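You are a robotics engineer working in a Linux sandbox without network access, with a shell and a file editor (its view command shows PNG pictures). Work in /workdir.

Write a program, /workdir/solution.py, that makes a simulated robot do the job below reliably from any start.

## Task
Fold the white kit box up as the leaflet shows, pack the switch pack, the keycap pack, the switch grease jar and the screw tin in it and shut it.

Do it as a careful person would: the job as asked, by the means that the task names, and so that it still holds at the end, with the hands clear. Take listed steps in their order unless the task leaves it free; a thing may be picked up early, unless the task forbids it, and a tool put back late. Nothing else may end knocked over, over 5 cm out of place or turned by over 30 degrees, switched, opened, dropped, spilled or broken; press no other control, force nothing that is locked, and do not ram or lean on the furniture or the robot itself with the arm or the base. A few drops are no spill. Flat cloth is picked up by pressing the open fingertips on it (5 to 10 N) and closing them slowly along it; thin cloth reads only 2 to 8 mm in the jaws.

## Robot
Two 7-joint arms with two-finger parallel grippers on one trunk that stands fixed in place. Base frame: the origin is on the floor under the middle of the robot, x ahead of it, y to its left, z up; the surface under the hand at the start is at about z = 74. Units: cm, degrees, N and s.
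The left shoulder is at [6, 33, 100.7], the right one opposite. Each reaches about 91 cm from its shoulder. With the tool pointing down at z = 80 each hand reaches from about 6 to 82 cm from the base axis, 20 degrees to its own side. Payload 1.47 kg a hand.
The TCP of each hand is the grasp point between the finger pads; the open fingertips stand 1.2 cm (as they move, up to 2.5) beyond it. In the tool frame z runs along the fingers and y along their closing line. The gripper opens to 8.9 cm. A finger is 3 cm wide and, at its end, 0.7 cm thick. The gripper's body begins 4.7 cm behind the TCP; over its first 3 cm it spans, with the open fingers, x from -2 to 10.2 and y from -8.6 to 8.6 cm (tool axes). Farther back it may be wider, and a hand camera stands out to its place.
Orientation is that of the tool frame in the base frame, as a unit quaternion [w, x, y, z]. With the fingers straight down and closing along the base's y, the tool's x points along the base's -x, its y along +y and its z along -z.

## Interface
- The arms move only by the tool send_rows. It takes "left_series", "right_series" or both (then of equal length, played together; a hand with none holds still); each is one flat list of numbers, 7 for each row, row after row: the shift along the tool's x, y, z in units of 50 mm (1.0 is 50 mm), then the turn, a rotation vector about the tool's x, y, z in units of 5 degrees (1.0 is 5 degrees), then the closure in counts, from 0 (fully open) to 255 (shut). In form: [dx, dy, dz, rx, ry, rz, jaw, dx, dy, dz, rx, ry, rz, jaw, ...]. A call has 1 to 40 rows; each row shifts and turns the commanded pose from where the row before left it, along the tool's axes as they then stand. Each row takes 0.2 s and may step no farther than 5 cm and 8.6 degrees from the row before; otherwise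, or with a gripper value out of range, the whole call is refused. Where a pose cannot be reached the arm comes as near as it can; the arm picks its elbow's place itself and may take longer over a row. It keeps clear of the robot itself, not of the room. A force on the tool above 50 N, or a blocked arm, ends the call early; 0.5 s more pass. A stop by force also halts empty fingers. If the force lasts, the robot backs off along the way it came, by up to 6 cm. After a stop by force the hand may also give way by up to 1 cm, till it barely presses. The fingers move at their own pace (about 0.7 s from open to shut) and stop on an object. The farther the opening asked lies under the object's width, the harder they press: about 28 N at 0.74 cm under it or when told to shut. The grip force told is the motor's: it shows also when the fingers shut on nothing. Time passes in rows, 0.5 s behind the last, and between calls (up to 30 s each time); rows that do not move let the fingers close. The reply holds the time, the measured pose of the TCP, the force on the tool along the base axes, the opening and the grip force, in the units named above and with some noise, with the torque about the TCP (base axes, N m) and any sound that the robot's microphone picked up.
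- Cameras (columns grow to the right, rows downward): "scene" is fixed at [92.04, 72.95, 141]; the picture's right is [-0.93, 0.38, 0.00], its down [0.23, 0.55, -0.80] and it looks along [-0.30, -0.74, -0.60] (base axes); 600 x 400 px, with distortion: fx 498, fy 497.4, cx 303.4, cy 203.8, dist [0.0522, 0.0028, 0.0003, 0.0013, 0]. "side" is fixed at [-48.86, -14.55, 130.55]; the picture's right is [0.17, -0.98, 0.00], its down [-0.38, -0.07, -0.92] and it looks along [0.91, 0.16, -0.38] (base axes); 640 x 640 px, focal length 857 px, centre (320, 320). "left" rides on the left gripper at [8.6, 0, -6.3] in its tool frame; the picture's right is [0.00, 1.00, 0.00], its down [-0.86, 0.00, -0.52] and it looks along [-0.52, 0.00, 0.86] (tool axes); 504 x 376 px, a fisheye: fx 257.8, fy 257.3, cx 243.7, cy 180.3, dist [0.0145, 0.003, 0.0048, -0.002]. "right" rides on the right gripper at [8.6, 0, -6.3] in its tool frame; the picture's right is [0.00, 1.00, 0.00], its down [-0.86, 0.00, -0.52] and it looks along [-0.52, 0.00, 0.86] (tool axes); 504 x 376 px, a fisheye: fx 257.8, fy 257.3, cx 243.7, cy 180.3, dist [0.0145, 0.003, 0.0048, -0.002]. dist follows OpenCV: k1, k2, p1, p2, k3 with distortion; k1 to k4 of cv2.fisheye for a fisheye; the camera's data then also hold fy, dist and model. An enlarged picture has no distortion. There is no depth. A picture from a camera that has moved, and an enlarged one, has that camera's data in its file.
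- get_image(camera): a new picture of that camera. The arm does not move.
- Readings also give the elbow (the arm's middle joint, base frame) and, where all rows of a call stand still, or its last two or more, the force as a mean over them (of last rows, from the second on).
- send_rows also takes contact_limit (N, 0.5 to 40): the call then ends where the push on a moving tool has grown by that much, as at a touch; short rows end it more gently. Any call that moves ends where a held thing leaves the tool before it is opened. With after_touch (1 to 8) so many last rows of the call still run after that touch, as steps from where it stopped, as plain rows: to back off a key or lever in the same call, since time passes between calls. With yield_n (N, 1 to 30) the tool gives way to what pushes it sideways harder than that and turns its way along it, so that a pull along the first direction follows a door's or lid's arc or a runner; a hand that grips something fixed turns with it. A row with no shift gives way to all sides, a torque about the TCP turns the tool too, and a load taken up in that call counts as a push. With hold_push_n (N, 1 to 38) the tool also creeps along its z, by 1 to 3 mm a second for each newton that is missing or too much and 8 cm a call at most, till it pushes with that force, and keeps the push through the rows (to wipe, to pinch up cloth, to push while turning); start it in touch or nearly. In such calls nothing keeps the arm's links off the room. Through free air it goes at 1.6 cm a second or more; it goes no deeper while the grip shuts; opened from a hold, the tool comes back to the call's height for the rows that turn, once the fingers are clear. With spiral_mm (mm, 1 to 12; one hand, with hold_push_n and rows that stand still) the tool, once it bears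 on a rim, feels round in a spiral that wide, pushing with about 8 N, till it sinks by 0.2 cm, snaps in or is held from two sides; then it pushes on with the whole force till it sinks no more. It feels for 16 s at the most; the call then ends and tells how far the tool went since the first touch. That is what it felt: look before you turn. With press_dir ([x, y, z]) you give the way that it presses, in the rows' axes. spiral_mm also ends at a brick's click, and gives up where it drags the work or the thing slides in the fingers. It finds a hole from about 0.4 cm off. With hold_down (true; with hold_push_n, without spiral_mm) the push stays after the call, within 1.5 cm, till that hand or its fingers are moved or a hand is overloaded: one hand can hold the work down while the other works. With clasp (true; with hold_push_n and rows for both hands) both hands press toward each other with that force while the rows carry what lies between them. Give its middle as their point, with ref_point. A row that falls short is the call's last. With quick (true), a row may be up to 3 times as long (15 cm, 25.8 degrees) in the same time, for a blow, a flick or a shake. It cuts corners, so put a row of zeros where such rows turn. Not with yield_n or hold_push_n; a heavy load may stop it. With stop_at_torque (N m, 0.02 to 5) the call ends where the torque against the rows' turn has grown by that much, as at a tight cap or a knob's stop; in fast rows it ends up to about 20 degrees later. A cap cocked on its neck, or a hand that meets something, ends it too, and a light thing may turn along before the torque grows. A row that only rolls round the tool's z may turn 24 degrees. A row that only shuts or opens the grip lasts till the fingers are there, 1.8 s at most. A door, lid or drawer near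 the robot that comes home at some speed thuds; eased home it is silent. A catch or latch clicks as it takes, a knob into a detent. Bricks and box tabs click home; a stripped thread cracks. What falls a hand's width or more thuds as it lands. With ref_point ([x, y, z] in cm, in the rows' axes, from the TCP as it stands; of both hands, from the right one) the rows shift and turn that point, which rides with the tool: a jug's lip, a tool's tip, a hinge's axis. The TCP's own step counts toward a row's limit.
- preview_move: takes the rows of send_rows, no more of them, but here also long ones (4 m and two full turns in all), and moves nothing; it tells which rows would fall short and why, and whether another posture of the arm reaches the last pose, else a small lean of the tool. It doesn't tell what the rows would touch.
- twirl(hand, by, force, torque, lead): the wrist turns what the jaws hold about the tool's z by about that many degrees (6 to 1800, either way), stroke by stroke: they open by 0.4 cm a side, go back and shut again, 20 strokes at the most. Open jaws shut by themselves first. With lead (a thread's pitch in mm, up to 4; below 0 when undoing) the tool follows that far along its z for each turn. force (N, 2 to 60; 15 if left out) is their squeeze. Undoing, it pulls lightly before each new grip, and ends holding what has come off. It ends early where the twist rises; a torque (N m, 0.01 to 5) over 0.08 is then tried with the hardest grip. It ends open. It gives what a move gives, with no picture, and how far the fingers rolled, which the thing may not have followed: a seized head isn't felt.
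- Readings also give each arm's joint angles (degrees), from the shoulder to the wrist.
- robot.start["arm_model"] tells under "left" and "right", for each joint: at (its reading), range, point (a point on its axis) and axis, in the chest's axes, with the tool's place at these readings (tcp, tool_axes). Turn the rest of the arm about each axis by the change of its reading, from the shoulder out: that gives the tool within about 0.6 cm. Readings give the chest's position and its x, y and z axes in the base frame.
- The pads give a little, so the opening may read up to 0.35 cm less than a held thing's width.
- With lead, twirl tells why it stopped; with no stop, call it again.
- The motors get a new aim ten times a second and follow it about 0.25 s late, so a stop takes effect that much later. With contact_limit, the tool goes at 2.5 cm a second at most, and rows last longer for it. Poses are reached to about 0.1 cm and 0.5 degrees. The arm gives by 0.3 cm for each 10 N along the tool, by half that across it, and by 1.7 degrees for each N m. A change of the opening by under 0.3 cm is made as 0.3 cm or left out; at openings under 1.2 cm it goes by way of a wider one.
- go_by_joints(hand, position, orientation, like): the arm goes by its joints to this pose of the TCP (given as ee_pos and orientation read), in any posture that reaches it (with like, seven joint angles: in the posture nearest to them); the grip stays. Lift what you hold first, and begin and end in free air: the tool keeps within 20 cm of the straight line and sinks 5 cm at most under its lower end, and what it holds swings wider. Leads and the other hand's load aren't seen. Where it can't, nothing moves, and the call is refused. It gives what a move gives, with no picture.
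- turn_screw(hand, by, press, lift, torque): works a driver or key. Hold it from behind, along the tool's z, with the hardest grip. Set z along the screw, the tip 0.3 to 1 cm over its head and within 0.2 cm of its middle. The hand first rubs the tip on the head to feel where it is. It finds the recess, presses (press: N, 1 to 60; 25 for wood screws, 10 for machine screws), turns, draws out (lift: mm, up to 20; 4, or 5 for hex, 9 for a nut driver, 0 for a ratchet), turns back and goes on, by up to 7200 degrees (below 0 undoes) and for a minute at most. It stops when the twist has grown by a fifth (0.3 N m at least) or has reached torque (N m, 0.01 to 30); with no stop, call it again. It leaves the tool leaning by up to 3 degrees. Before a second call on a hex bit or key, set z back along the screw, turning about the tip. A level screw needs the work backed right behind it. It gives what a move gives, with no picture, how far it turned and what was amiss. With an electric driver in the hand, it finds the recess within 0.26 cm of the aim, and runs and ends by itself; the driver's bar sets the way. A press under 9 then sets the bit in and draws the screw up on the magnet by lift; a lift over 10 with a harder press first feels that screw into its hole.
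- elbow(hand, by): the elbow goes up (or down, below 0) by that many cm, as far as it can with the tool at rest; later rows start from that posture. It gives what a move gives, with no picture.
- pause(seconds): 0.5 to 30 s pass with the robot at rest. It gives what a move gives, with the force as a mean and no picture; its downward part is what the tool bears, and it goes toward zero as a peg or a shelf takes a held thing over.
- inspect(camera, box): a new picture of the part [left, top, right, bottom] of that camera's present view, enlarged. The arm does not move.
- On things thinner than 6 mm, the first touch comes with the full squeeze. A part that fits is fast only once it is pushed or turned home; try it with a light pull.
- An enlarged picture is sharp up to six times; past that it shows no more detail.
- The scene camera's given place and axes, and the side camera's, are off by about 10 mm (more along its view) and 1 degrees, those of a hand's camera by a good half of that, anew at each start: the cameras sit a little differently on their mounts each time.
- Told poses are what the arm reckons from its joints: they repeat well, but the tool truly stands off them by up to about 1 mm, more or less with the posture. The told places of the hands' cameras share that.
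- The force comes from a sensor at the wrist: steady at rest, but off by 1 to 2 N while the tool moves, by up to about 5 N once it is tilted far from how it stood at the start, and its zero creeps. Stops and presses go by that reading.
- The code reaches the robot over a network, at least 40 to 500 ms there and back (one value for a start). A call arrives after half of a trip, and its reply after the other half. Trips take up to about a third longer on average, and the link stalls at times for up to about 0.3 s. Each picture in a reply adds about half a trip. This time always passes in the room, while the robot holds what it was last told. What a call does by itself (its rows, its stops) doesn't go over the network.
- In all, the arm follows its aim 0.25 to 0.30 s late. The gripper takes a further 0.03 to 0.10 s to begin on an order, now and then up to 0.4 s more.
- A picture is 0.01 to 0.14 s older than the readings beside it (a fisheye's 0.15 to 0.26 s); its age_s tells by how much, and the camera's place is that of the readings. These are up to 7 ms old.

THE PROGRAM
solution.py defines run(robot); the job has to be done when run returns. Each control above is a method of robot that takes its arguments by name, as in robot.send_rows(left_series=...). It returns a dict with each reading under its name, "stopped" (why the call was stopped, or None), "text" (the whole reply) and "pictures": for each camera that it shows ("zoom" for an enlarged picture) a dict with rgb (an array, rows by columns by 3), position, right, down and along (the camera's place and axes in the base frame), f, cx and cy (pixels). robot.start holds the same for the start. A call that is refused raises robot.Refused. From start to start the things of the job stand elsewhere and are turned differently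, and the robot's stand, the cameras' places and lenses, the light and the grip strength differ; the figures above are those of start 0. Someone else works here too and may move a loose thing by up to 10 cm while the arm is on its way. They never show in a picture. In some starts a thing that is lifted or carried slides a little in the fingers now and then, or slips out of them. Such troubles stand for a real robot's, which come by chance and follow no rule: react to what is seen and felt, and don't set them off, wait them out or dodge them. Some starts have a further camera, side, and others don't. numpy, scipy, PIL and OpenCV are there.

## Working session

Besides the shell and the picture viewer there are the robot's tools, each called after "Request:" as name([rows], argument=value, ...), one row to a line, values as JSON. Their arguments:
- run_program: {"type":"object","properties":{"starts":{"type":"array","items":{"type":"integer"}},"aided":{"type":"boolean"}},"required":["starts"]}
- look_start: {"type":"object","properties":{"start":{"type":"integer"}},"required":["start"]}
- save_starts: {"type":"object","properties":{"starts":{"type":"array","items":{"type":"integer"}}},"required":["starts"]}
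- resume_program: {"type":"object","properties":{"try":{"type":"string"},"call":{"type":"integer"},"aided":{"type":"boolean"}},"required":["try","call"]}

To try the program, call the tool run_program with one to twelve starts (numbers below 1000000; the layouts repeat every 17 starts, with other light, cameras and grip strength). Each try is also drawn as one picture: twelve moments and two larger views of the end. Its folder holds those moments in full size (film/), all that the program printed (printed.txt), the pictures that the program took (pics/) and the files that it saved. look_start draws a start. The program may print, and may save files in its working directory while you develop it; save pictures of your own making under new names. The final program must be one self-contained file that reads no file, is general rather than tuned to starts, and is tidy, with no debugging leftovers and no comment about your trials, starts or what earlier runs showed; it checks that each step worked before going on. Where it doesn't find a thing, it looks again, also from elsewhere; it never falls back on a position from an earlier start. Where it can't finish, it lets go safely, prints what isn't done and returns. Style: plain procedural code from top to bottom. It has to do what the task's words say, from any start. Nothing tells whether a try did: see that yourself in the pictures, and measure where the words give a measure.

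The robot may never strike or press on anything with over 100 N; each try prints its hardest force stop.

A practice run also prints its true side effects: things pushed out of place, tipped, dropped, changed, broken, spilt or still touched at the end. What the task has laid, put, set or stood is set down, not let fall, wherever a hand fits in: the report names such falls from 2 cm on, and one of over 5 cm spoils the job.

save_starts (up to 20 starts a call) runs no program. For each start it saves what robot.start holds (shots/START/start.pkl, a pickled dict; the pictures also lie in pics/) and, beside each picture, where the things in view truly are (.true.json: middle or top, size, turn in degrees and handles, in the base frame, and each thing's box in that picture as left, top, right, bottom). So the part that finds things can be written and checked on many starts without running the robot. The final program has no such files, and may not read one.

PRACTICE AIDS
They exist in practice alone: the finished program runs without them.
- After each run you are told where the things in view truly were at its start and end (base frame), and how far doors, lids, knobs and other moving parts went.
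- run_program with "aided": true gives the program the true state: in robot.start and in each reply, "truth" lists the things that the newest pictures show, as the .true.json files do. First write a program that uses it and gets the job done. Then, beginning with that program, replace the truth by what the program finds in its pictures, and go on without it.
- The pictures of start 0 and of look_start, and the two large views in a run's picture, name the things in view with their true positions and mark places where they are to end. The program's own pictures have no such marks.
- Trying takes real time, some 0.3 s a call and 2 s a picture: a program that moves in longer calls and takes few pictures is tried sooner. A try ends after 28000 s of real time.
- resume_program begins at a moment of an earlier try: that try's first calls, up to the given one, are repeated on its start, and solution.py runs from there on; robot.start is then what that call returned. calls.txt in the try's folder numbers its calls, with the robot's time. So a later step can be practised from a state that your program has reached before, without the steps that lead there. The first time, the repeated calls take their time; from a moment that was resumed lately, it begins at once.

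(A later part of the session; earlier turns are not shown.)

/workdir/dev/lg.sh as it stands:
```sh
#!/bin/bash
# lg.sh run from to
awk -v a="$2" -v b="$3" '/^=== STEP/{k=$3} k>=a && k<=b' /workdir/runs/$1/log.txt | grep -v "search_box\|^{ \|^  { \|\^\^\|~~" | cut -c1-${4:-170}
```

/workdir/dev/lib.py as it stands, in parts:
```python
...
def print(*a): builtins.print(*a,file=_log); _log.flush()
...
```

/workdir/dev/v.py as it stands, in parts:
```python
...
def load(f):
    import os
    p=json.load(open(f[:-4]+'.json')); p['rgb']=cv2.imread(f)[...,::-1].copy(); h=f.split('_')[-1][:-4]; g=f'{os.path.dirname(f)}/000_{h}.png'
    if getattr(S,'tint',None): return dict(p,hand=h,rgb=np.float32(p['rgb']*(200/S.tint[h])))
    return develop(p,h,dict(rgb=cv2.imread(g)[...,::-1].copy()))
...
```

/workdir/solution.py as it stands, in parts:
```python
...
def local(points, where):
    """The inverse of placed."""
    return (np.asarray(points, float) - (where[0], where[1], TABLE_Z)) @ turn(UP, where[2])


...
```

```bash
cd /workdir; cat > /tmp/g.py <<'E'
exec(open('/workdir/dev/v.py').read())
for k in range(17):
    st=pickle.load(open(f'/workdir/shots/{k}/start.pkl','rb'))
    T={}
    for f in glob.glob(f'/workdir/shots/{k}/pics/*.true.json'):
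        d=json.load(open(f)); 
        for t in (d if isinstance(d,list) else d.get('things',d.get('truth',[]))): T[t['name']]=t
    b=T['white kit box']; w=np.r_[b['centre'][:2],b['yaw']]
    L,R=local((6,33,100),w)[:2],local((6,-33,100),w)[:2]
    oth={n[:6]:local([*t['centre'][:2],74],w)[:2].round().astype(int).tolist() for n,t in T.items() if 'white kit' not in n and 'centre' in t}
    print(k,w,'L',L.round(),'R',R.round(),'dR %.0f'%np.linalg.norm(R-(16.5,0)),'dL(left) %.0f'%np.linalg.norm(L-(-16.5,0)),oth)
E
python3 /tmp/g.py; grep -l "passed its limit" runs/*/log.txt | tr '\n' ' '; grep -ho "leaning([^)]*rock[^)]*)" runs/*/solution.py | sort | uniq -c
```

```text
0 [  52.8   -9.9 -123. ] L [-10. -63.] R [ 45. -27.] dR 39 dL(left) 63 {'switch': [-21, -7], 'keycap': [-32, -3], 'screw ': [-29, 4]}
1 [  57.2  -13.8 -135. ] L [  3. -69.] R [ 50. -23.] dR 40 dL(left) 72 {'switch': [-41, 1], 'keycap': [-22, -9], 'screw ': [-22, 5]}
2 [  57.3  -11.8 -138. ] L [  8. -68.] R [ 52. -19.] dR 40 dL(left) 72 {'switch': [-21, 2], 'keycap': [-31, 2], 'screw ': [-34, -9]}
3 [  54.9  -20.7 -137. ] L [ -1. -73.] R [ 44. -24.] dR 37 dL(left) 74 {'switch': [-15, -17], 'keycap': [-27, -4], 'screw ': [-27, -13]}
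4 [  44.7  -11.1 -138. ] L [ -1. -59.] R [ 43. -10.] dR 29 dL(left) 61 {'switch': [-27, -9], 'keycap': [-37, -13], 'screw ': [-36, -4]}
5 [  53.9  -22.9 -116. ] L [-29. -68.] R [ 30. -39.] dR 41 dL(left) 69 {'switch': [-32, 11], 'keycap': [-46, 7], 'screw ': [-26, -1]}
6 [  41.3   -9.1 -146. ] L [  6. -55.] R [43.  0.] dR 26 dL(left) 59 {'switch': [-22, -8], 'keycap': [-30, -11], 'screw ': [-38, -3]}
7 [  44.2  -10.4 -136. ] L [ -3. -58.] R [ 43. -10.] dR 29 dL(left) 59 {'switch': [-37, 2], 'keycap': [-28, 0], 'screw ': [-45, 3]}
8 [  50.3  -27.3 -149. ] L [  7. -75.] R [ 41. -18.] dR 30 dL(left) 78 {'switch': [-23, -16], 'keycap': [-39, -7], 'screw ': [-27, -10]}
9 [  53.4  -11.2 -141. ] L [  9. -64.] R [ 51. -13.] dR 36 dL(left) 69 {'switch': [-30, -11], 'keycap': [-42, 2], 'screw ': [-37, -7]}
10 [  51.4   -8.5 -124. ] L [ -9. -61.] R [ 46. -24.] dR 38 dL(left) 61 {'switch': [-24, 5], 'keycap': [-34, 0], 'screw ': [-21, 12]}
11 [  52.7   -7.2 -139. ] L [  9. -61.] R [ 52. -11.] dR 37 dL(left) 66 {'switch': [-19, -10], 'keycap': [-29, -11], 'screw ': [-17, -16]}
12 [  45.2   -9.  -112. ] L [-24. -52.] R [ 37. -27.] dR 34 dL(left) 53 {'switch': [-27, 12], 'keycap': [-22, 18], 'screw ': [-23, 5]}
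13 [ 43.1 -17.9 -80. ] L [-57. -28.] R [  8. -39.] dR 40 dL(left) 49 {'switch': [-38, 18], 'keycap': [-23, 7], 'screw ': [-21, 14], 'kit bo': [-34, 32]}
14 [  57.4  -11.5 -135. ] L [  5. -68.] R [ 52. -21.] dR 41 dL(left) 71 {'switch': [-22, -2], 'keycap': [-36, 0], 'screw ': [-37, -11]}
15 [  55.5   -7.6 -157. ] L [ 30. -57.] R [55.  4.] dR 39 dL(left) 73 {'switch': [-24, -6], 'keycap': [-32, -7], 'screw ': [-44, -13]}
16 [  49.4    0.  -132. ] L [  5. -54.] R [ 54. -10.] dR 38 dL(left) 58 {'switch': [-38, -1], 'keycap': [-32, -3], 'screw ': [-22, -8]}
runs/016_start7/log.txt runs/030_start7/log.txt runs/031_start7/log.txt runs/034_start7/log.txt runs/042_start7/log.txt runs/055_start6/log.txt runs/060_start6/log.txt runs/061_start6/log.txt runs/062_start1/log.txt runs/062_start13/log.txt runs/062_start4/log.txt runs/062_start8/log.txt runs/063_start4/log.txt runs/063_start6/log.txt      35 leaning(U, rock)
```

```bash
cd /workdir; ls runs/063_start4 runs/063_start4/film | head -60; sed -n 38,48p runs/063_start4/calls.txt | cut -c1-250; for r in $(ls -d runs/0[45]* runs/06*); do echo -n "$r: "; grep -c "passed its limit" $r/log.txt; done 2>/dev/null | grep -v ": 0"
```

```text
runs/063_start4:
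calls.txt
film
film.png
log.txt
p003.pkl
p009.pkl
p016.pkl
p022.pkl
p025.pkl
p028.pkl
p037.pkl
p050.pkl
p055.pkl
p067.pkl
p073.pkl
p086.pkl
p092.pkl
p107.pkl
p113.pkl
p125.pkl
p129.pkl
p133.pkl
p141.pkl
p146.pkl
p148.pkl
p150.pkl
p158.pkl
p171.pkl
p178.pkl
p184.pkl
p190.pkl
p192.pkl
p198.pkl
p205.pkl
p211.pkl
p214.pkl
p216.pkl
p218.pkl
p223.pkl
p229.pkl
pics
printed.txt
solution.py
state1.pkl
state2.pkl
state3.pkl

runs/063_start4/film:
00_0s.png
01_27s.png
02_55s.png
03_79s.png
04_102s.png
05_132s.png
06_179s.png
07_226s.png
08_285s.png
09_361s.png
10_454s.png
38 72.6 s send_rows
39 74.5 s send_rows
40 75.5 s go_by_joints
41 78.7 s send_rows
42 79.8 s send_rows
43 82.0 s send_rows
44 83.2 s send_rows
45 85.4 s send_rows
46 88.8 s send_rows
47 91.7 s send_rows
48 93.5 s send_rows
runs/042_start7: 1
runs/055_start6: 2
runs/060_start6: 3
runs/061_start6: 1
runs/062_start1: 4
runs/062_start13: 4
runs/062_start4: 4
runs/062_start8: 3
runs/063_start4: 3
runs/063_start6: 4
```

```bash
cd /workdir; grep -rh "hardest press of" runs/*/printed.txt runs/*/log.txt | cut -c1-400 | head -5; echo; grep -h "as much as was asked" runs/*/printed.txt runs/*/log.txt | cut -c1-400 | head -3; echo; dev/lg.sh 061_start6 0 9 220 | head -70; dev/lg.sh 060_start6 1 1 220 | head -40
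```

```text
   >> ['the right wrist leant on something, up to 44 N', 'hardest press of base, trunk or arm so far: 34 N', 'stopped in row 2 (right hand): the arm was blocked; the commanded pose is now the measured one']
   >> ['the right wrist leant on something, up to 28 N', 'hardest press of base, trunk or arm so far: 34 N']
   >> ['hardest press of base, trunk or arm so far: 34 N']
   >> ['hardest press of base, trunk or arm so far: 34 N']
   >> ['hardest press of base, trunk or arm so far: 34 N']

   >> ['stops so far: 1', "stopped in row 12 (right hand): the force on the tool changed by as much as was asked; the commanded pose now lies on the row's line, as far along as the tool got"]
stopped in row 12 (right hand): the force on the tool changed by as much as was asked; the commanded pose now lies on the row's line, as far along as the tool got
   >> ['stops so far: 1', "stopped in row 11 (right hand): the force on the tool changed by as much as was asked; the commanded pose now lies on the row's line, as far along as the tool got"]

=== STEP 1 probe call 18 t 29.1
  MODE A
    fit 20 [[52, 37]] [  41.39   -9.15 -145.63] err(0.04,-0.09,-0.4)
    { unfold_arm left call 23 t 42.5
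    } unfold_arm left ->  call 24 t 44.5 
    bear left tip [-4.49  0.16  0.61] F [ 0.99  1.62 25.1 ] q [26.5, 31.9, 15.2, 111.6, 12.4, 34.9, 62.8]
    fit 30 [[51, 37]] [  41.4    -9.16 -145.61] err(0.05,-0.10,-0.4)
  } hold left 28 ->  call 30 t 56.5 
  . 31 r 40 tip [17.88  4.94 16.61] F [ 0.22 -0.03 -0.4 ] w 0.0 [88, -74, -50, 155, -47, 90, -56]
  . 32 r 23 tip [17.07 -0.11  0.85] F [0.03 0.22 0.2 ] w 0.0 [103, -88, -87, 164, -86, 89, -127]
  . 33 r 5 tip [17.   -0.02 19.58] F [-0.03  0.14 -0.3 ] w 0.0 [112, -84, -48, 149, -50, 104, -126]
  } unfold_arm right ->  call 34 t 79.8 
  . 35 r 12 tip [16.96 -0.11  0.86] F [ 0.08 -0.06  0.  ] w 0.0 [-10, -21, 54, 170, 38, 29, 154]
  . 36 r 1 tip [16.9  -0.    0.89] F [-0.03 -0.22 -0.1 ] w 0.0 [-10, -22, 54, 170, 38, 28, 154]
  give [ 0.61  0.03 -0.23] [-0.23  0.01  0.31]
  . 37 r 11 tip [16.9   0.08  0.02] F [-0.08  0.06 -0.2 ] w 0.0 [-11, -18, 56, 170, 37, 25, 155]
  . 38 r 2 tip [16.93  0.01  0.01] F [-0.89  2.06  2.4 ] w 0.0 [-11, -18, 56, 170, 37, 25, 154]
  >> 39 ['stopped in row 6 (right hand): the force on the tool passed its limit at 50 N (the readings are from after the stop); the commanded pose is now the measured one']
  . 39 r 8 tip [16.51 -0.07  0.04] F [ 0.22 -0.03  0.1 ] w 0.0 [-13, -17, 56, 169, 35, 26, 155]
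  STUCK
  . 40 r 3 tip [17.39  0.03  0.46] F [0.2  0.11 0.  ] w 0.0 [-9, -21, 54, 170, 38, 28, 154]
  . 41 r 4 tip [17.39  0.02  3.39] F [-0.06 -0.08 -0.1 ] w 0.0 [-4, -30, 48, 170, 37, 38, 154]
  MODE B
    fit 44 [[52, 36]] [  41.41   -9.13 -145.63] err(0.07,-0.09,-0.4)
    bear left tip [-4.58  0.09  0.59] F [ 0.99  1.62 25.2 ] q [27.0, 31.8, 14.7, 111.5, 12.2, 35.1, 63.1]
    fit 50 [[51, 35]] [  41.4    -9.12 -145.62] err(0.08,-0.07,-0.4)
  } hold left 28 ->  call 50 t 108.4 
  . 51 r 17 tip [16.97 -0.04  0.91] F [-0.22  0.03 -0.2 ] w 0.0 [-10, -22, 54, 170, 38, 29, 154]
  . 52 r 5 tip [16.95 -0.01 19.53] F [ 0.16 -0.47  0.  ] w 0.0 [-6, -53, 32, 153, 26, 76, 154]
  } unfold_arm right ->  call 53 t 115.7 
  . 54 r 12 tip [16.98 -0.02  0.86] F [-0.05  0.28  0.1 ] w 0.0 [-9, -22, 54, 170, 38, 29, 154]
  give [ 0.61  0.02 -0.23] [-0.23  0.01  0.31]
  . 55 r 11 tip [17.04  0.01  0.01] F [ 0.3  -0.09 -0.2 ] w 0.0 [-11, -18, 55, 170, 38, 25, 154]
  . 56 r 2 tip [17.04  0.02  0.01] F [ 3.88 -0.35  5.1 ] w 0.0 [-11, -18, 56, 170, 37, 25, 154]
  . 57 r 1 tip [17.01  0.02  0.02] F [5.   0.58 5.5 ] w 0.0 [-12, -18, 56, 170, 37, 26, 154]
  . 58 r 1 tip [16.6   0.01  0.01] F [ 1.66 -0.05  3.9 ] w 0.0 [-12, -17, 56, 169, 36, 25, 155]
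  . 59 r 1 tip [16.6   0.01  0.01] F [ 4.34 -1.27  5.6 ] w 0.0 [-13, -17, 56, 169, 36, 25, 155]
  . 60 r 1 tip [16.51 -0.    0.02] F [ 7.38 -0.2   8.1 ] w 0.0 [-13, -17, 57, 169, 35, 25, 155]
  . 61 r 1 tip [16.52  0.01  0.03] F [8.84 1.23 6.1 ] w 0.0 [-14, -17, 57, 168, 34, 26, 156]
  . 62 r 1 tip [16.51  0.    0.04] F [11.35  0.11  8.1 ] w 0.0 [-14, -17, 57, 168, 34, 26, 156]
  . 63 r 1 tip [16.51  0.02  0.04] F [11.39  1.78  5.4 ] w 0.0 [-14, -17, 57, 168, 34, 26, 156]
  . 64 r 4 tip [17.39  0.    0.43] F [ 0.11 -0.2   0.  ] w 0.0 [-9, -21, 54, 170, 38, 27, 153]
  . 65 r 4 tip [17.34 -0.02  3.41] F [ 0.03 -0.14 -0.3 ] w 0.0 [-5, -30, 48, 170, 38, 38, 153]
  MODE C
  . 66 r 14 tip [16.97  0.04  0.92] F [-0.2  -0.11  0.  ] w 0.0 [-9, -21, 53, 170, 37, 29, 154]
  . 67 r 5 tip [16.96  0.08 19.59] F [-0.06 -0.08 -0.2 ] w 0.0 [-6, -52, 32, 153, 25, 76, 154]
  } unfold_arm right ->  call 68 t 138.3 rs=1
  . 69 r 12 tip [17.04 -0.01  0.86] F [-0.06 -0.08  0.  ] w 0.0 [-9, -21, 53, 170, 37, 29, 154]
  . 70 r 1 tip [16.88  0.02  0.9 ] F [-0.11 -0.17  0.  ] w 0.0 [-10, -21, 54, 170, 37, 29, 154]
  give [ 0.61  0.02 -0.23] [-0.23  0.01  0.32]
  . 71 r 11 tip [16.96  0.    0.02] F [-0.25 -0.19  0.  ] w 0.0 [-11, -18, 55, 170, 36, 25, 155]
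  . 72 r 2 tip [16.86  0.04  0.  ] F [-1.26  1.35  2.8 ] w 0.0 [-11, -18, 56, 170, 36, 25, 155]
  . 73 r 17 tip [16.49  0.03  0.01] F [12.2  -0.59  6.7 ] w 0.0 [-14, -17, 57, 168, 34, 26, 157]
  . 74 r 4 tip [17.3   0.08  0.48] F [-0.06 -0.08 -0.4 ] w 0.0 [-9, -21, 54, 171, 38, 27, 154]
  . 75 r 4 tip [17.23  0.16  3.47] F [-0.11 -0.17 -0.5 ] w 0.0 [-4, -31, 47, 170, 37, 37, 155]
  MODE A
    fit 78 [[51, 36]] [  41.42   -9.1  -145.69] err(0.09,-0.07,-0.3)
    bear left tip [-4.52  0.06  0.59] F [ 0.98  1.27 25.2 ] q [27.1, 31.6, 14.6, 111.8, 12.6, 34.8, 62.7]
    fit 84 [[52, 36]] [  41.41   -9.1  -145.67] err(0.09,-0.07,-0.3)
  } hold left 28 ->  call 84 t 168.6 rs=1
  . 85 r 17 tip [16.97  0.02  0.9 ] F [-0.06 -0.08 -0.1 ] w 0.0 [-8, -21, 52, 170, 36, 29, 155]
  . 86 r 5 tip [17.03 -0.09 19.56] F [-0.06 -0.08 -0.3 ] w 0.0 [-4, -52, 31, 154, 24, 76, 156]
  } unfold_arm right ->  call 87 t 175.8 rs=1
  . 88 r 12 tip [16.91  0.01  0.83] F [-0.06 -0.08 -0.5 ] w 0.0 [-9, -21, 53, 170, 36, 28, 155]
  give [ 0.61  0.02 -0.23] [-0.23  0.01  0.32]
  . 89 r 11 tip [16.95  0.05 -0.01] F [ 0.66 -0.09  0.7 ] w 0.0 [-10, -18, 54, 170, 35, 25, 156]
  . 90 r 2 tip [16.94 -0.01  0.01] F [-1.17  2.01  2.2 ] w 0.0 [-10, -18, 54, 170, 35, 25, 156]
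  . 91 r 8 tip [16.51 -0.02  0.03] F [10.82  2.91  5.4 ] w 0.0 [-12, -16, 55, 169, 33, 25, 157]
  . 92 r 4 tip [17.35 -0.03  0.5 ] F [-0.14 -0.03 -0.4 ] w 0.0 [-8, -20, 52, 171, 38, 27, 154]
  . 93 r 4 tip [17.36 -0.04  3.53] F [ 0.03  0.22 -0.5 ] w 0.0 [-2, -30, 46, 170, 37, 37, 154]
=== STEP 1 fold_right_side call 18 t 29.1
  fit 20 [[52, 36]] [  41.41   -9.15 -145.65] err(0.06,-0.10,-0.4)
  } unfold_arm left ->  call 24 t 43.7 
  bear left tip [-4.64  0.12  0.58] F [ 1.21  1.59 24.9 ] q [26.9, 31.8, 14.8, 111.6, 11.9, 34.8, 63.1]
  fit 29 [[52, 37]] [  41.41   -9.16 -145.59] err(0.06,-0.11,-0.4)
} hold left 28 ->  call 29 t 54.0 
    . 30 r 40 tip [17.89  4.89 16.64] F [ 0.   0.  -0.2] w 0.0 
    . 31 r 23 tip [17.13 -0.11  0.87] F [-0.14 -0.03 -0.2 ] w 0.0 
    . 32 r 5 tip [16.99  0.02 19.53] F [0.14 0.03 0.1 ] w 0.0 
    { unfold_arm right call 32 t 71.0
    } unfold_arm right ->  call 33 t 77.3 
    . 34 r 12 tip [17.   -0.06  0.91] F [-0.03 -0.22  0.1 ] w 0.0 
    . 35 r 1 tip [16.92  0.02  0.94] F [-0.14 -0.03  0.2 ] w 0.0 
    . 36 r 11 tip [16.85 -0.01  0.03] F [ 0.03 -0.14 -0.2 ] w 0.0 
    . 37 r 2 tip [17.02  0.    0.  ] F [-1.47 -0.2   2.4 ] w 0.0 
    >> 38 ['stopped in row 6 (right hand): the force on the tool passed its limit at 50 N (the readings are from after the stop); the commanded pose is now the measured one']
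    . 38 r 8 tip [16.5  -0.02  0.  ] F [-0.17  0.11  0.5 ] w 0.0 
  fit 44 [[52, 36]] [  41.41   -9.12 -145.63] err(0.08,-0.08,-0.4)
  bear left tip [-4.56  0.01  0.59] F [ 0.91  1.68 24.9 ] q [27.1, 31.6, 14.5, 111.8, 12.6, 34.9, 62.6]
  fit 49 [[52, 36]] [  41.43   -9.12 -145.66] err(0.10,-0.09,-0.3)
} hold left 28 ->  call 49 t 107.4 
    . 50 r 17 tip [16.98 -0.03  0.98] F [ 0.08 -0.06  0.2 ] w 0.0 
    . 51 r 5 tip [17.1  -0.01 19.54] F [-0.03  0.14 -0.2 ] w 0.0 
    { unfold_arm right call 51 t 113.6
    } unfold_arm right ->  call 52 t 114.6 
    . 53 r 12 tip [16.92  0.03  0.89] F [-0.06 -0.08  0.  ] w 0.0 
    . 54 r 11 tip [16.93 -0.    0.02] F [0.14 0.03 0.  ] w 0.0 
    . 55 r 2 tip [16.92 -0.02  0.01] F [0.39 0.22 2.4 ] w 0.0 
    >> 56 ['stopped in row 5 (right hand): the force on the tool passed its limit at 50 N (the readings are from after the stop); the commanded pose is now the measured one']
    . 56 r 8 tip [16.5  -0.02  0.03] F [ 0.22 -0.03  0.  ] w 0.0 
  fit 62 [[51, 36]] [  41.43   -9.13 -145.69] err(0.09,-0.10,-0.3)
  bear left tip [-4.61  0.1   0.57] F [ 0.49  1.96 25.1 ] q [27.7, 31.7, 14.0, 111.5, 12.5, 35.0, 62.7]
  fit 68 [[52, 36]] [  41.43   -9.13 -145.63] err(0.09,-0.10,-0.4)
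} hold left 28 ->  call 68 t 143.9 
    . 69 r 17 tip [16.95 -0.16  0.96] F [-0.14 -0.03  0.4 ] w 0.0 
    . 70 r 5 tip [16.95 -0.1  19.59] F [-0.11  0.2  -0.3 ] w 0.0 
    { unfold_arm right call 70 t 150.1
    } unfold_arm right ->  call 71 t 151.1 
    . 72 r 12 tip [17.01  0.03  0.84] F [ 0.03 -0.14 -0.1 ] w 0.0 
    . 73 r 11 tip [16.93  0.02  0.  ] F [ 0.58 -0.03  0.5 ] w 0.0 
```

```bash
cd /workdir; for r in 063_start1 063_start13; do echo "## $r"; dev/lg.sh $r 2 2 150 | grep -v "^ *fit\|angle " | head -48; done; dev/lg.sh 063_start13 3 3 150 | head -20
```

```text
## 063_start1
=== STEP 2 fold_left_side_and_ears call 66 t 122.2
  } unfold_arm left ->  call 77 t 147.5 rbe=-38 rfe~-38 rs=84
} calibrate_left  ->  call 84 t 162.8 rbe=-38 rfe~-38 rs=84
  bear right tip [ 4.52 -0.05  0.62] F [-3.8   1.05 25.7 ] q [20.4, 10.5, 0.3, 145.1, 40.5, 17.9, 112.0]
} hold right 28 ->  call 94 t 176.0 rbe=-38 rfe=-38 rs=84
  } prise left 0 -> True call 100 t 193.9 ls=28 rbe=-38 rfe=-38 rs=84
    . 101 l 1 tip [-17.43   0.01   0.3 ] F [0.26 0.47 0.6 ] w 0.0 ls=28 rbe=-38 rfe=-38 rs=84
    . 102 l 34 tip [-8.17  0.05  1.67] F [-5.94 -6.97 16.9 ] w 0.0 lbe=-61 lfe=-61 ls=157 rbe=-38 rfe=-38 rs=84
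    . 103 l 11 tip [-13.9    0.1    2.82] F [0.54 0.44 0.5 ] w 0.0 lbe=-35 lfe=-35 ls=82 rbe=-38 rfe=-38 rs=84
  } overbend left ->  call 103 t 206.5 lbe=-35 lfe=-35 ls=82 rbe=-38 rfe=-38 rs=84
} crease left left side 0 -> True call 106 t 208.7 lbe=-35 lfe=-35 ls=82 rbe=-38 rfe=-38 rs=84
  . 107 l 11 tip [-16.21  -5.95   1.25] F [0.33 0.39 0.3 ] w 0.0 lbe=-35 lfe=-35 ls=82 rbe=-38 rfe=-38 rs=84
  . 108 l 1 tip [-16.08  -5.92   1.42] F [0.56 0.58 0.6 ] w 0.0 lbe=-35 lfe=-35 ls=82 rbe=-38 rfe=-38 rs=84
  . 109 l 31 tip [-5.75 -4.24  1.34] F [0.94 0.11 1.  ] w 0.0 lbe=-35 lfe=130 ls=83 rbe=-38 rfe=-38 rs=84
  . 110 l 8 tip [-7.78 -8.76  1.4 ] F [0.2  0.55 0.7 ] w 0.0 lbe=-35 lfe=70 ls=81 rbe=-38 rfe=-38 rs=84
  . 111 l 4 tip [-7.73 -8.73 12.46] F [0.48 0.52 0.6 ] w 0.0 lbe~-35 lfe=67 ls=81 rbe=-38 rfe=-38 rs=84
  . 112 l 1 tip [-7.78 -8.66 12.34] F [0.48 0.52 0.5 ] w 0.0 lbe~-35 lfe=67 ls=81 rbe=-38 rfe=-38 rs=84
} fold_ear left left front ear 0 -> True call 113 t 223.5 lbe~-35 lfe=67 ls=81 rbe=-38 rfe=-38 rs=84
  . 114 l 13 tip [-16.09   5.97   1.35] F [0.56 0.58 0.5 ] w 0.0 lbe=-35 lfe=67 ls=81 rbe=-38 rfe=-38 rs=84
  . 115 l 31 tip [-5.77  4.15  1.28] F [0.64 1.28 0.7 ] w 0.0 lbe=131 lfe=67 ls=84 rbe=-38 rfe=-38 rs=84
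  . 116 l 8 tip [-7.89  8.63  1.26] F [0.53 0.94 0.8 ] w 0.0 lbe=83 lfe~67 ls=72 rbe=-38 rfe=-38 rs=84
  . 117 l 4 tip [-7.78  8.66 12.28] F [0.62 0.5  0.4 ] w 0.0 lbe=68 lfe=67 ls=72 rbe=-38 rfe=-38 rs=84
  . 118 l 1 tip [-7.78  8.66 12.28] F [0.61 0.36 0.5 ] w 0.0 lbe=68 lfe=67 ls=72 rbe=-38 rfe=-38 rs=84
} fold_ear left left back ear 0 -> True call 119 t 238.8 lbe=68 lfe=67 ls=72 rbe=-38 rfe=-38 rs=84
  bear left tip [-4.52  0.13  0.55] F [ 1.72  0.73 25.2 ] q [36.0, 40.0, 4.7, 97.0, 17.9, 37.3, 75.8]
} hold left 28 ->  call 133 t 260.9 lbe=68 lfe=67 ls=72 rbe~-38 rfe~-38 rs=84
  . 134 r 13 tip [16.17  5.94  1.42] F [-0.05  0.22  0.1 ] w 0.0 lbe=68 lfe=67 ls=72 rbe=-38 rfe=-38 rs=84
  . 135 r 31 tip [5.74 4.23 1.38] F [-0.51  0.48  0.2 ] w 0.0 lbe=68 lfe=67 ls=72 rbe=129 rfe=-38 rs=87
  . 136 r 8 tip [7.79 8.72 1.33] F [-0.06  0.08  0.  ] w 0.0 lbe=68 lfe=67 ls=72 rbe=68 rfe~-38 rs=82
  . 137 r 4 tip [ 7.74  8.79 12.24] F [-0.12  0.16  0.  ] w 0.0 lbe=68 lfe=67 ls=72 rbe=67 rfe~-38 rs=82
  . 138 r 1 tip [ 7.74  8.79 12.25] F [-0.12  0.16 -0.1 ] w 0.0 lbe=68 lfe=67 ls=72 rbe=67 rfe~-38 rs=82
} fold_ear right right back ear 0 -> True call 139 t 276.2 lbe=68 lfe=67 ls=72 rbe=67 rfe~-38 rs=82
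## 063_start13
=== STEP 2 fold_left_side_and_ears call 70 t 134.3
  } unfold_arm left ->  call 77 t 149.2 rbe=-38 rfe~-38 rs=84
  } unfold_arm left ->  call 85 t 165.2 rbe=-38 rfe~-38 rs=84
} calibrate_left  ->  call 92 t 180.6 rbe=-38 rfe~-38 rs=84
  bear right tip [ 4.58 -0.09  0.64] F [-4.58  0.89 25.6 ] q [9.0, -0.7, 14.9, 159.4, 47.1, 16.5, 103.6]
} hold right 28 ->  call 102 t 194.4 rbe=-38 rfe=-38 rs=84
  } prise left 0 -> True call 108 t 212.0 ls=27 rbe=-38 rfe=-38 rs=84
    . 109 l 1 tip [-17.36   0.08   0.38] F [ 0.28 -0.41  0.  ] w 0.0 ls=27 rbe=-38 rfe=-38 rs=84
    . 110 l 33 tip [-8.   -0.11  1.54] F [ -8.73 -10.48  19.7 ] w 0.0 lbe=-76 lfe=-76 ls=161 rbe=-38 rfe=-38 rs=84
    . 111 l 11 tip [-13.88  -0.01   2.82] F [ 0.42 -0.44 -0.5 ] w 0.0 lbe=-37 lfe=-37 ls=84 rbe=-38 rfe=-38 rs=84
  } overbend left ->  call 111 t 222.9 lbe=-37 lfe=-37 ls=84 rbe=-38 rfe=-38 rs=84
} crease left left side 0 -> True call 114 t 225.2 lbe=-37 lfe=-37 ls=84 rbe=-38 rfe=-38 rs=84
  . 115 l 11 tip [-15.96  -5.9    1.66] F [ 1.18 -2.46  7.9 ] w 0.0 lbe=-37 lfe=-37 ls=84 rbe=-38 rfe=-38 rs=84
  . 116 l 1 tip [-15.96  -5.91   1.65] F [ 3.43 -3.47 13.4 ] w 0.0 lbe=-37 lfe=-37 ls=84 rbe=-38 rfe=-38 rs=84
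  . 117 l 31 tip [-5.85 -4.25  0.97] F [ 0.95 -0.33  0.3 ] w 0.0 lbe=-37 lfe=132 ls=86 rbe=-38 rfe=-38 rs=84
  . 118 l 8 tip [-7.89 -8.8   0.96] F [ 0.36 -0.36 -0.4 ] w 0.0 lbe=-37 lfe=70 ls=84 rbe=-38 rfe=-38 rs=84
  . 119 l 4 tip [-7.84 -8.79 11.94] F [ 0.31 -0.28 -0.5 ] w 0.0 lbe~-37 lfe=69 ls=84 rbe=-38 rfe=-38 rs=84
  . 120 l 1 tip [-7.84 -8.79 11.98] F [ 0.28 -0.41 -0.2 ] w 0.0 lbe~-37 lfe=69 ls=84 rbe=-38 rfe=-38 rs=84
} fold_ear left left front ear 0 -> True call 121 t 240.5 lbe~-37 lfe=69 ls=84 rbe=-38 rfe=-38 rs=84
  . 122 l 13 tip [-16.29   5.82   0.86] F [ 0.14 -0.03  0.2 ] w 0.0 lbe=-37 lfe=69 ls=84 rbe=-38 rfe=-38 rs=84
  . 123 l 1 tip [-16.17   6.     1.45] F [ 0.25 -0.19 -0.2 ] w 0.0 lbe=-37 lfe=69 ls=84 rbe=-38 rfe=-38 rs=84
  . 124 l 31 tip [-5.71  4.24  1.44] F [0.47 0.2  0.1 ] w 0.0 lbe=132 lfe=69 ls=87 rbe=-38 rfe=-38 rs=84
  . 125 l 8 tip [-7.85  8.74  1.4 ] F [ 0.42 -0.08  0.  ] w 0.0 lbe=68 lfe~69 ls=81 rbe=-38 rfe=-38 rs=84
  . 126 l 4 tip [-7.73  8.68 12.42] F [ 0.42 -0.08  0.  ] w 0.0 lbe=68 lfe=69 ls=81 rbe=-38 rfe=-38 rs=84
  . 127 l 1 tip [-7.73  8.68 12.39] F [ 0.39 -0.22 -0.3 ] w 0.0 lbe=68 lfe=69 ls=81 rbe=-38 rfe=-38 rs=84
} fold_ear left left back ear 0 -> True call 128 t 256.4 lbe=68 lfe=69 ls=81 rbe=-38 rfe=-38 rs=84
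  bear left tip [-4.56  0.04  0.7 ] F [ 2.51  1.46 24.2 ] q [40.3, 30.5, 7.8, 114.3, 18.7, 26.4, 85.4]
} hold left 28 ->  call 142 t 278.6 lbe=68 lfe=69 ls=81 rbe~-38 rfe~-38 rs=84
  . 143 r 13 tip [16.03  6.04  1.34] F [ 0.53 -0.25  0.2 ] w 0.0 lbe=68 lfe=69 ls=81 rbe=-38 rfe=-38 rs=84
  . 144 r 1 tip [16.13  5.98  1.35] F [ 0.25 -0.19  0.1 ] w 0.0 lbe=68 lfe=69 ls=81 rbe=-38 rfe=-38 rs=84
  . 145 r 31 tip [5.78 4.22 1.39] F [-0.06  0.44  0.5 ] w 0.0 lbe=68 lfe=69 ls=81 rbe=129 rfe=-38 rs=87
  . 146 r 8 tip [7.84 8.72 1.37] F [-0.25 -0.17  0.2 ] w 0.0 lbe=68 lfe=69 ls=81 rbe=69 rfe~-38 rs=81
  . 147 r 4 tip [ 7.84  8.66 12.34] F [0.  0.  0.1] w 0.0 lbe=68 lfe=69 ls=81 rbe=67 rfe~-38 rs=81
  . 148 r 1 tip [ 7.84  8.68 12.32] F [ 0.14 -0.03  0.1 ] w 0.0 lbe=68 lfe=69 ls=81 rbe=67 rfe~-38 rs=81
} fold_ear right right back ear 0 -> True call 149 t 294.5 lbe=68 lfe=69 ls=81 rbe=67 rfe~-38 rs=81
=== STEP 3 fold_front call 153 t 300.7
  fit 158 [[23, 33], [20, 22]] [  40.    -15.15 -124.14] err(0.10,-0.05,0.1)
} bring_box  ->  call 158 t 306.0 lbe=68 lfe=69 ls=81 rbe=67 rfe~-38 rs=81
  fit 162 [[26, 33], [20, 24]] [  40.    -15.14 -124.13] err(0.10,-0.05,0.1)
  bear right tip [0.   3.91 1.  ] F [-0.58 -0.75 30.1 ] q [3.1, 23.2, 8.5, 122.6, 21.4, 57.3, 30.0]
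  fit 168 [[20, 19]] [  40.01  -15.17 -124.15] err(0.08,-0.07,0.2)
} hold right 30 ->  call 168 t 319.6 lbe=68 lfe=69 ls=81 rbe=67 rfe~-38 rs=81
  . 169 l 17 tip [16.12 -6.16  1.34] F [ 0.22 -0.33 -0.4 ] w 0.0 lbe=68 lfe=69 ls=81 rbe=67 rfe=-38 rs=81
  . 170 l 1 tip [16.13 -5.96  1.39] F [ 0.44  0.06 -0.4 ] w 0.0 lbe=68 lfe=69 ls=81 rbe=67 rfe=-38 rs=81
  . 171 l 31 tip [ 6.98 -5.62  1.32] F [  8.43 -25.45   7.1 ] w 0.0 lbe=68 lfe~69 ls=81 rbe=67 rfe=94 rs=92
  . 172 l 8 tip [ 7.87 -8.63  1.36] F [ 0.14 -0.39 -0.5 ] w 0.0 lbe=68 lfe~69 ls=81 rbe=67 rfe=59 rs=84
  . 173 l 4 tip [ 7.73 -8.65 12.38] F [ 0.28 -0.41 -0.3 ] w 0.0 lbe=68 lfe=68 ls=80 rbe=67 rfe=51 rs=84
  . 174 l 1 tip [ 7.75 -8.62 12.38] F [ 0.36 -0.36 -0.5 ] w 0.0 lbe=68 lfe=68 ls=80 rbe=67 rfe=51 rs=84
  angle 175 0 | lbe=68 lfe=68 ls=80 rbe=67 rfe=51 rs=84
  angle 175 66 | lbe=68 lfe=68 ls=80 rbe=67 rfe=51 rs=84
} fold_ear left right front ear 0 -> True call 175 t 336.1 lbe=68 lfe=68 ls=80 rbe=67 rfe=51 rs=84
  . 176 l 14 tip [ -1.98 -17.47  -0.6 ] F [ 0.11 -0.17 -0.6 ] w 0.0 lbe=68 lfe=68 ls=80 rbe=67 rfe~51 rs=84 | box[0.8, 0.1] t0 wt[-10.1, 0.2] iw[-10.8
  . 177 l 1 tip [ -1.96 -17.56  -0.57] F [ 0.31 -0.27 -0.3 ] w 0.0 lbe=68 lfe=68 ls=80 rbe=67 rfe~51 rs=84 | box[0.8, 0.1] t0 wt[-10.1, 0.2] iw[-10.8,
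  . 178 l 9 tip [ -1.92 -16.38  -0.64] F [-0.51 -2.28 -0.8 ] w 0.0 lbe=68 lfe=68 ls=80 rbe=67 rfe~51 rs=84 | box[0.8, 0.1] t0 wt[-10.1, 0.2] iw[-10.8,
  . 179 l 40 tip [-2.14 -3.08  5.66] F [-0.98  0.91  5.  ] w 0.0 fw=79 iw=14 lbe=68 lfe=90 ls=86 rbe=67 rfe=88 rs=87 wt=82 | box[0.8, 0.1] t0 wt[-6.3,
```

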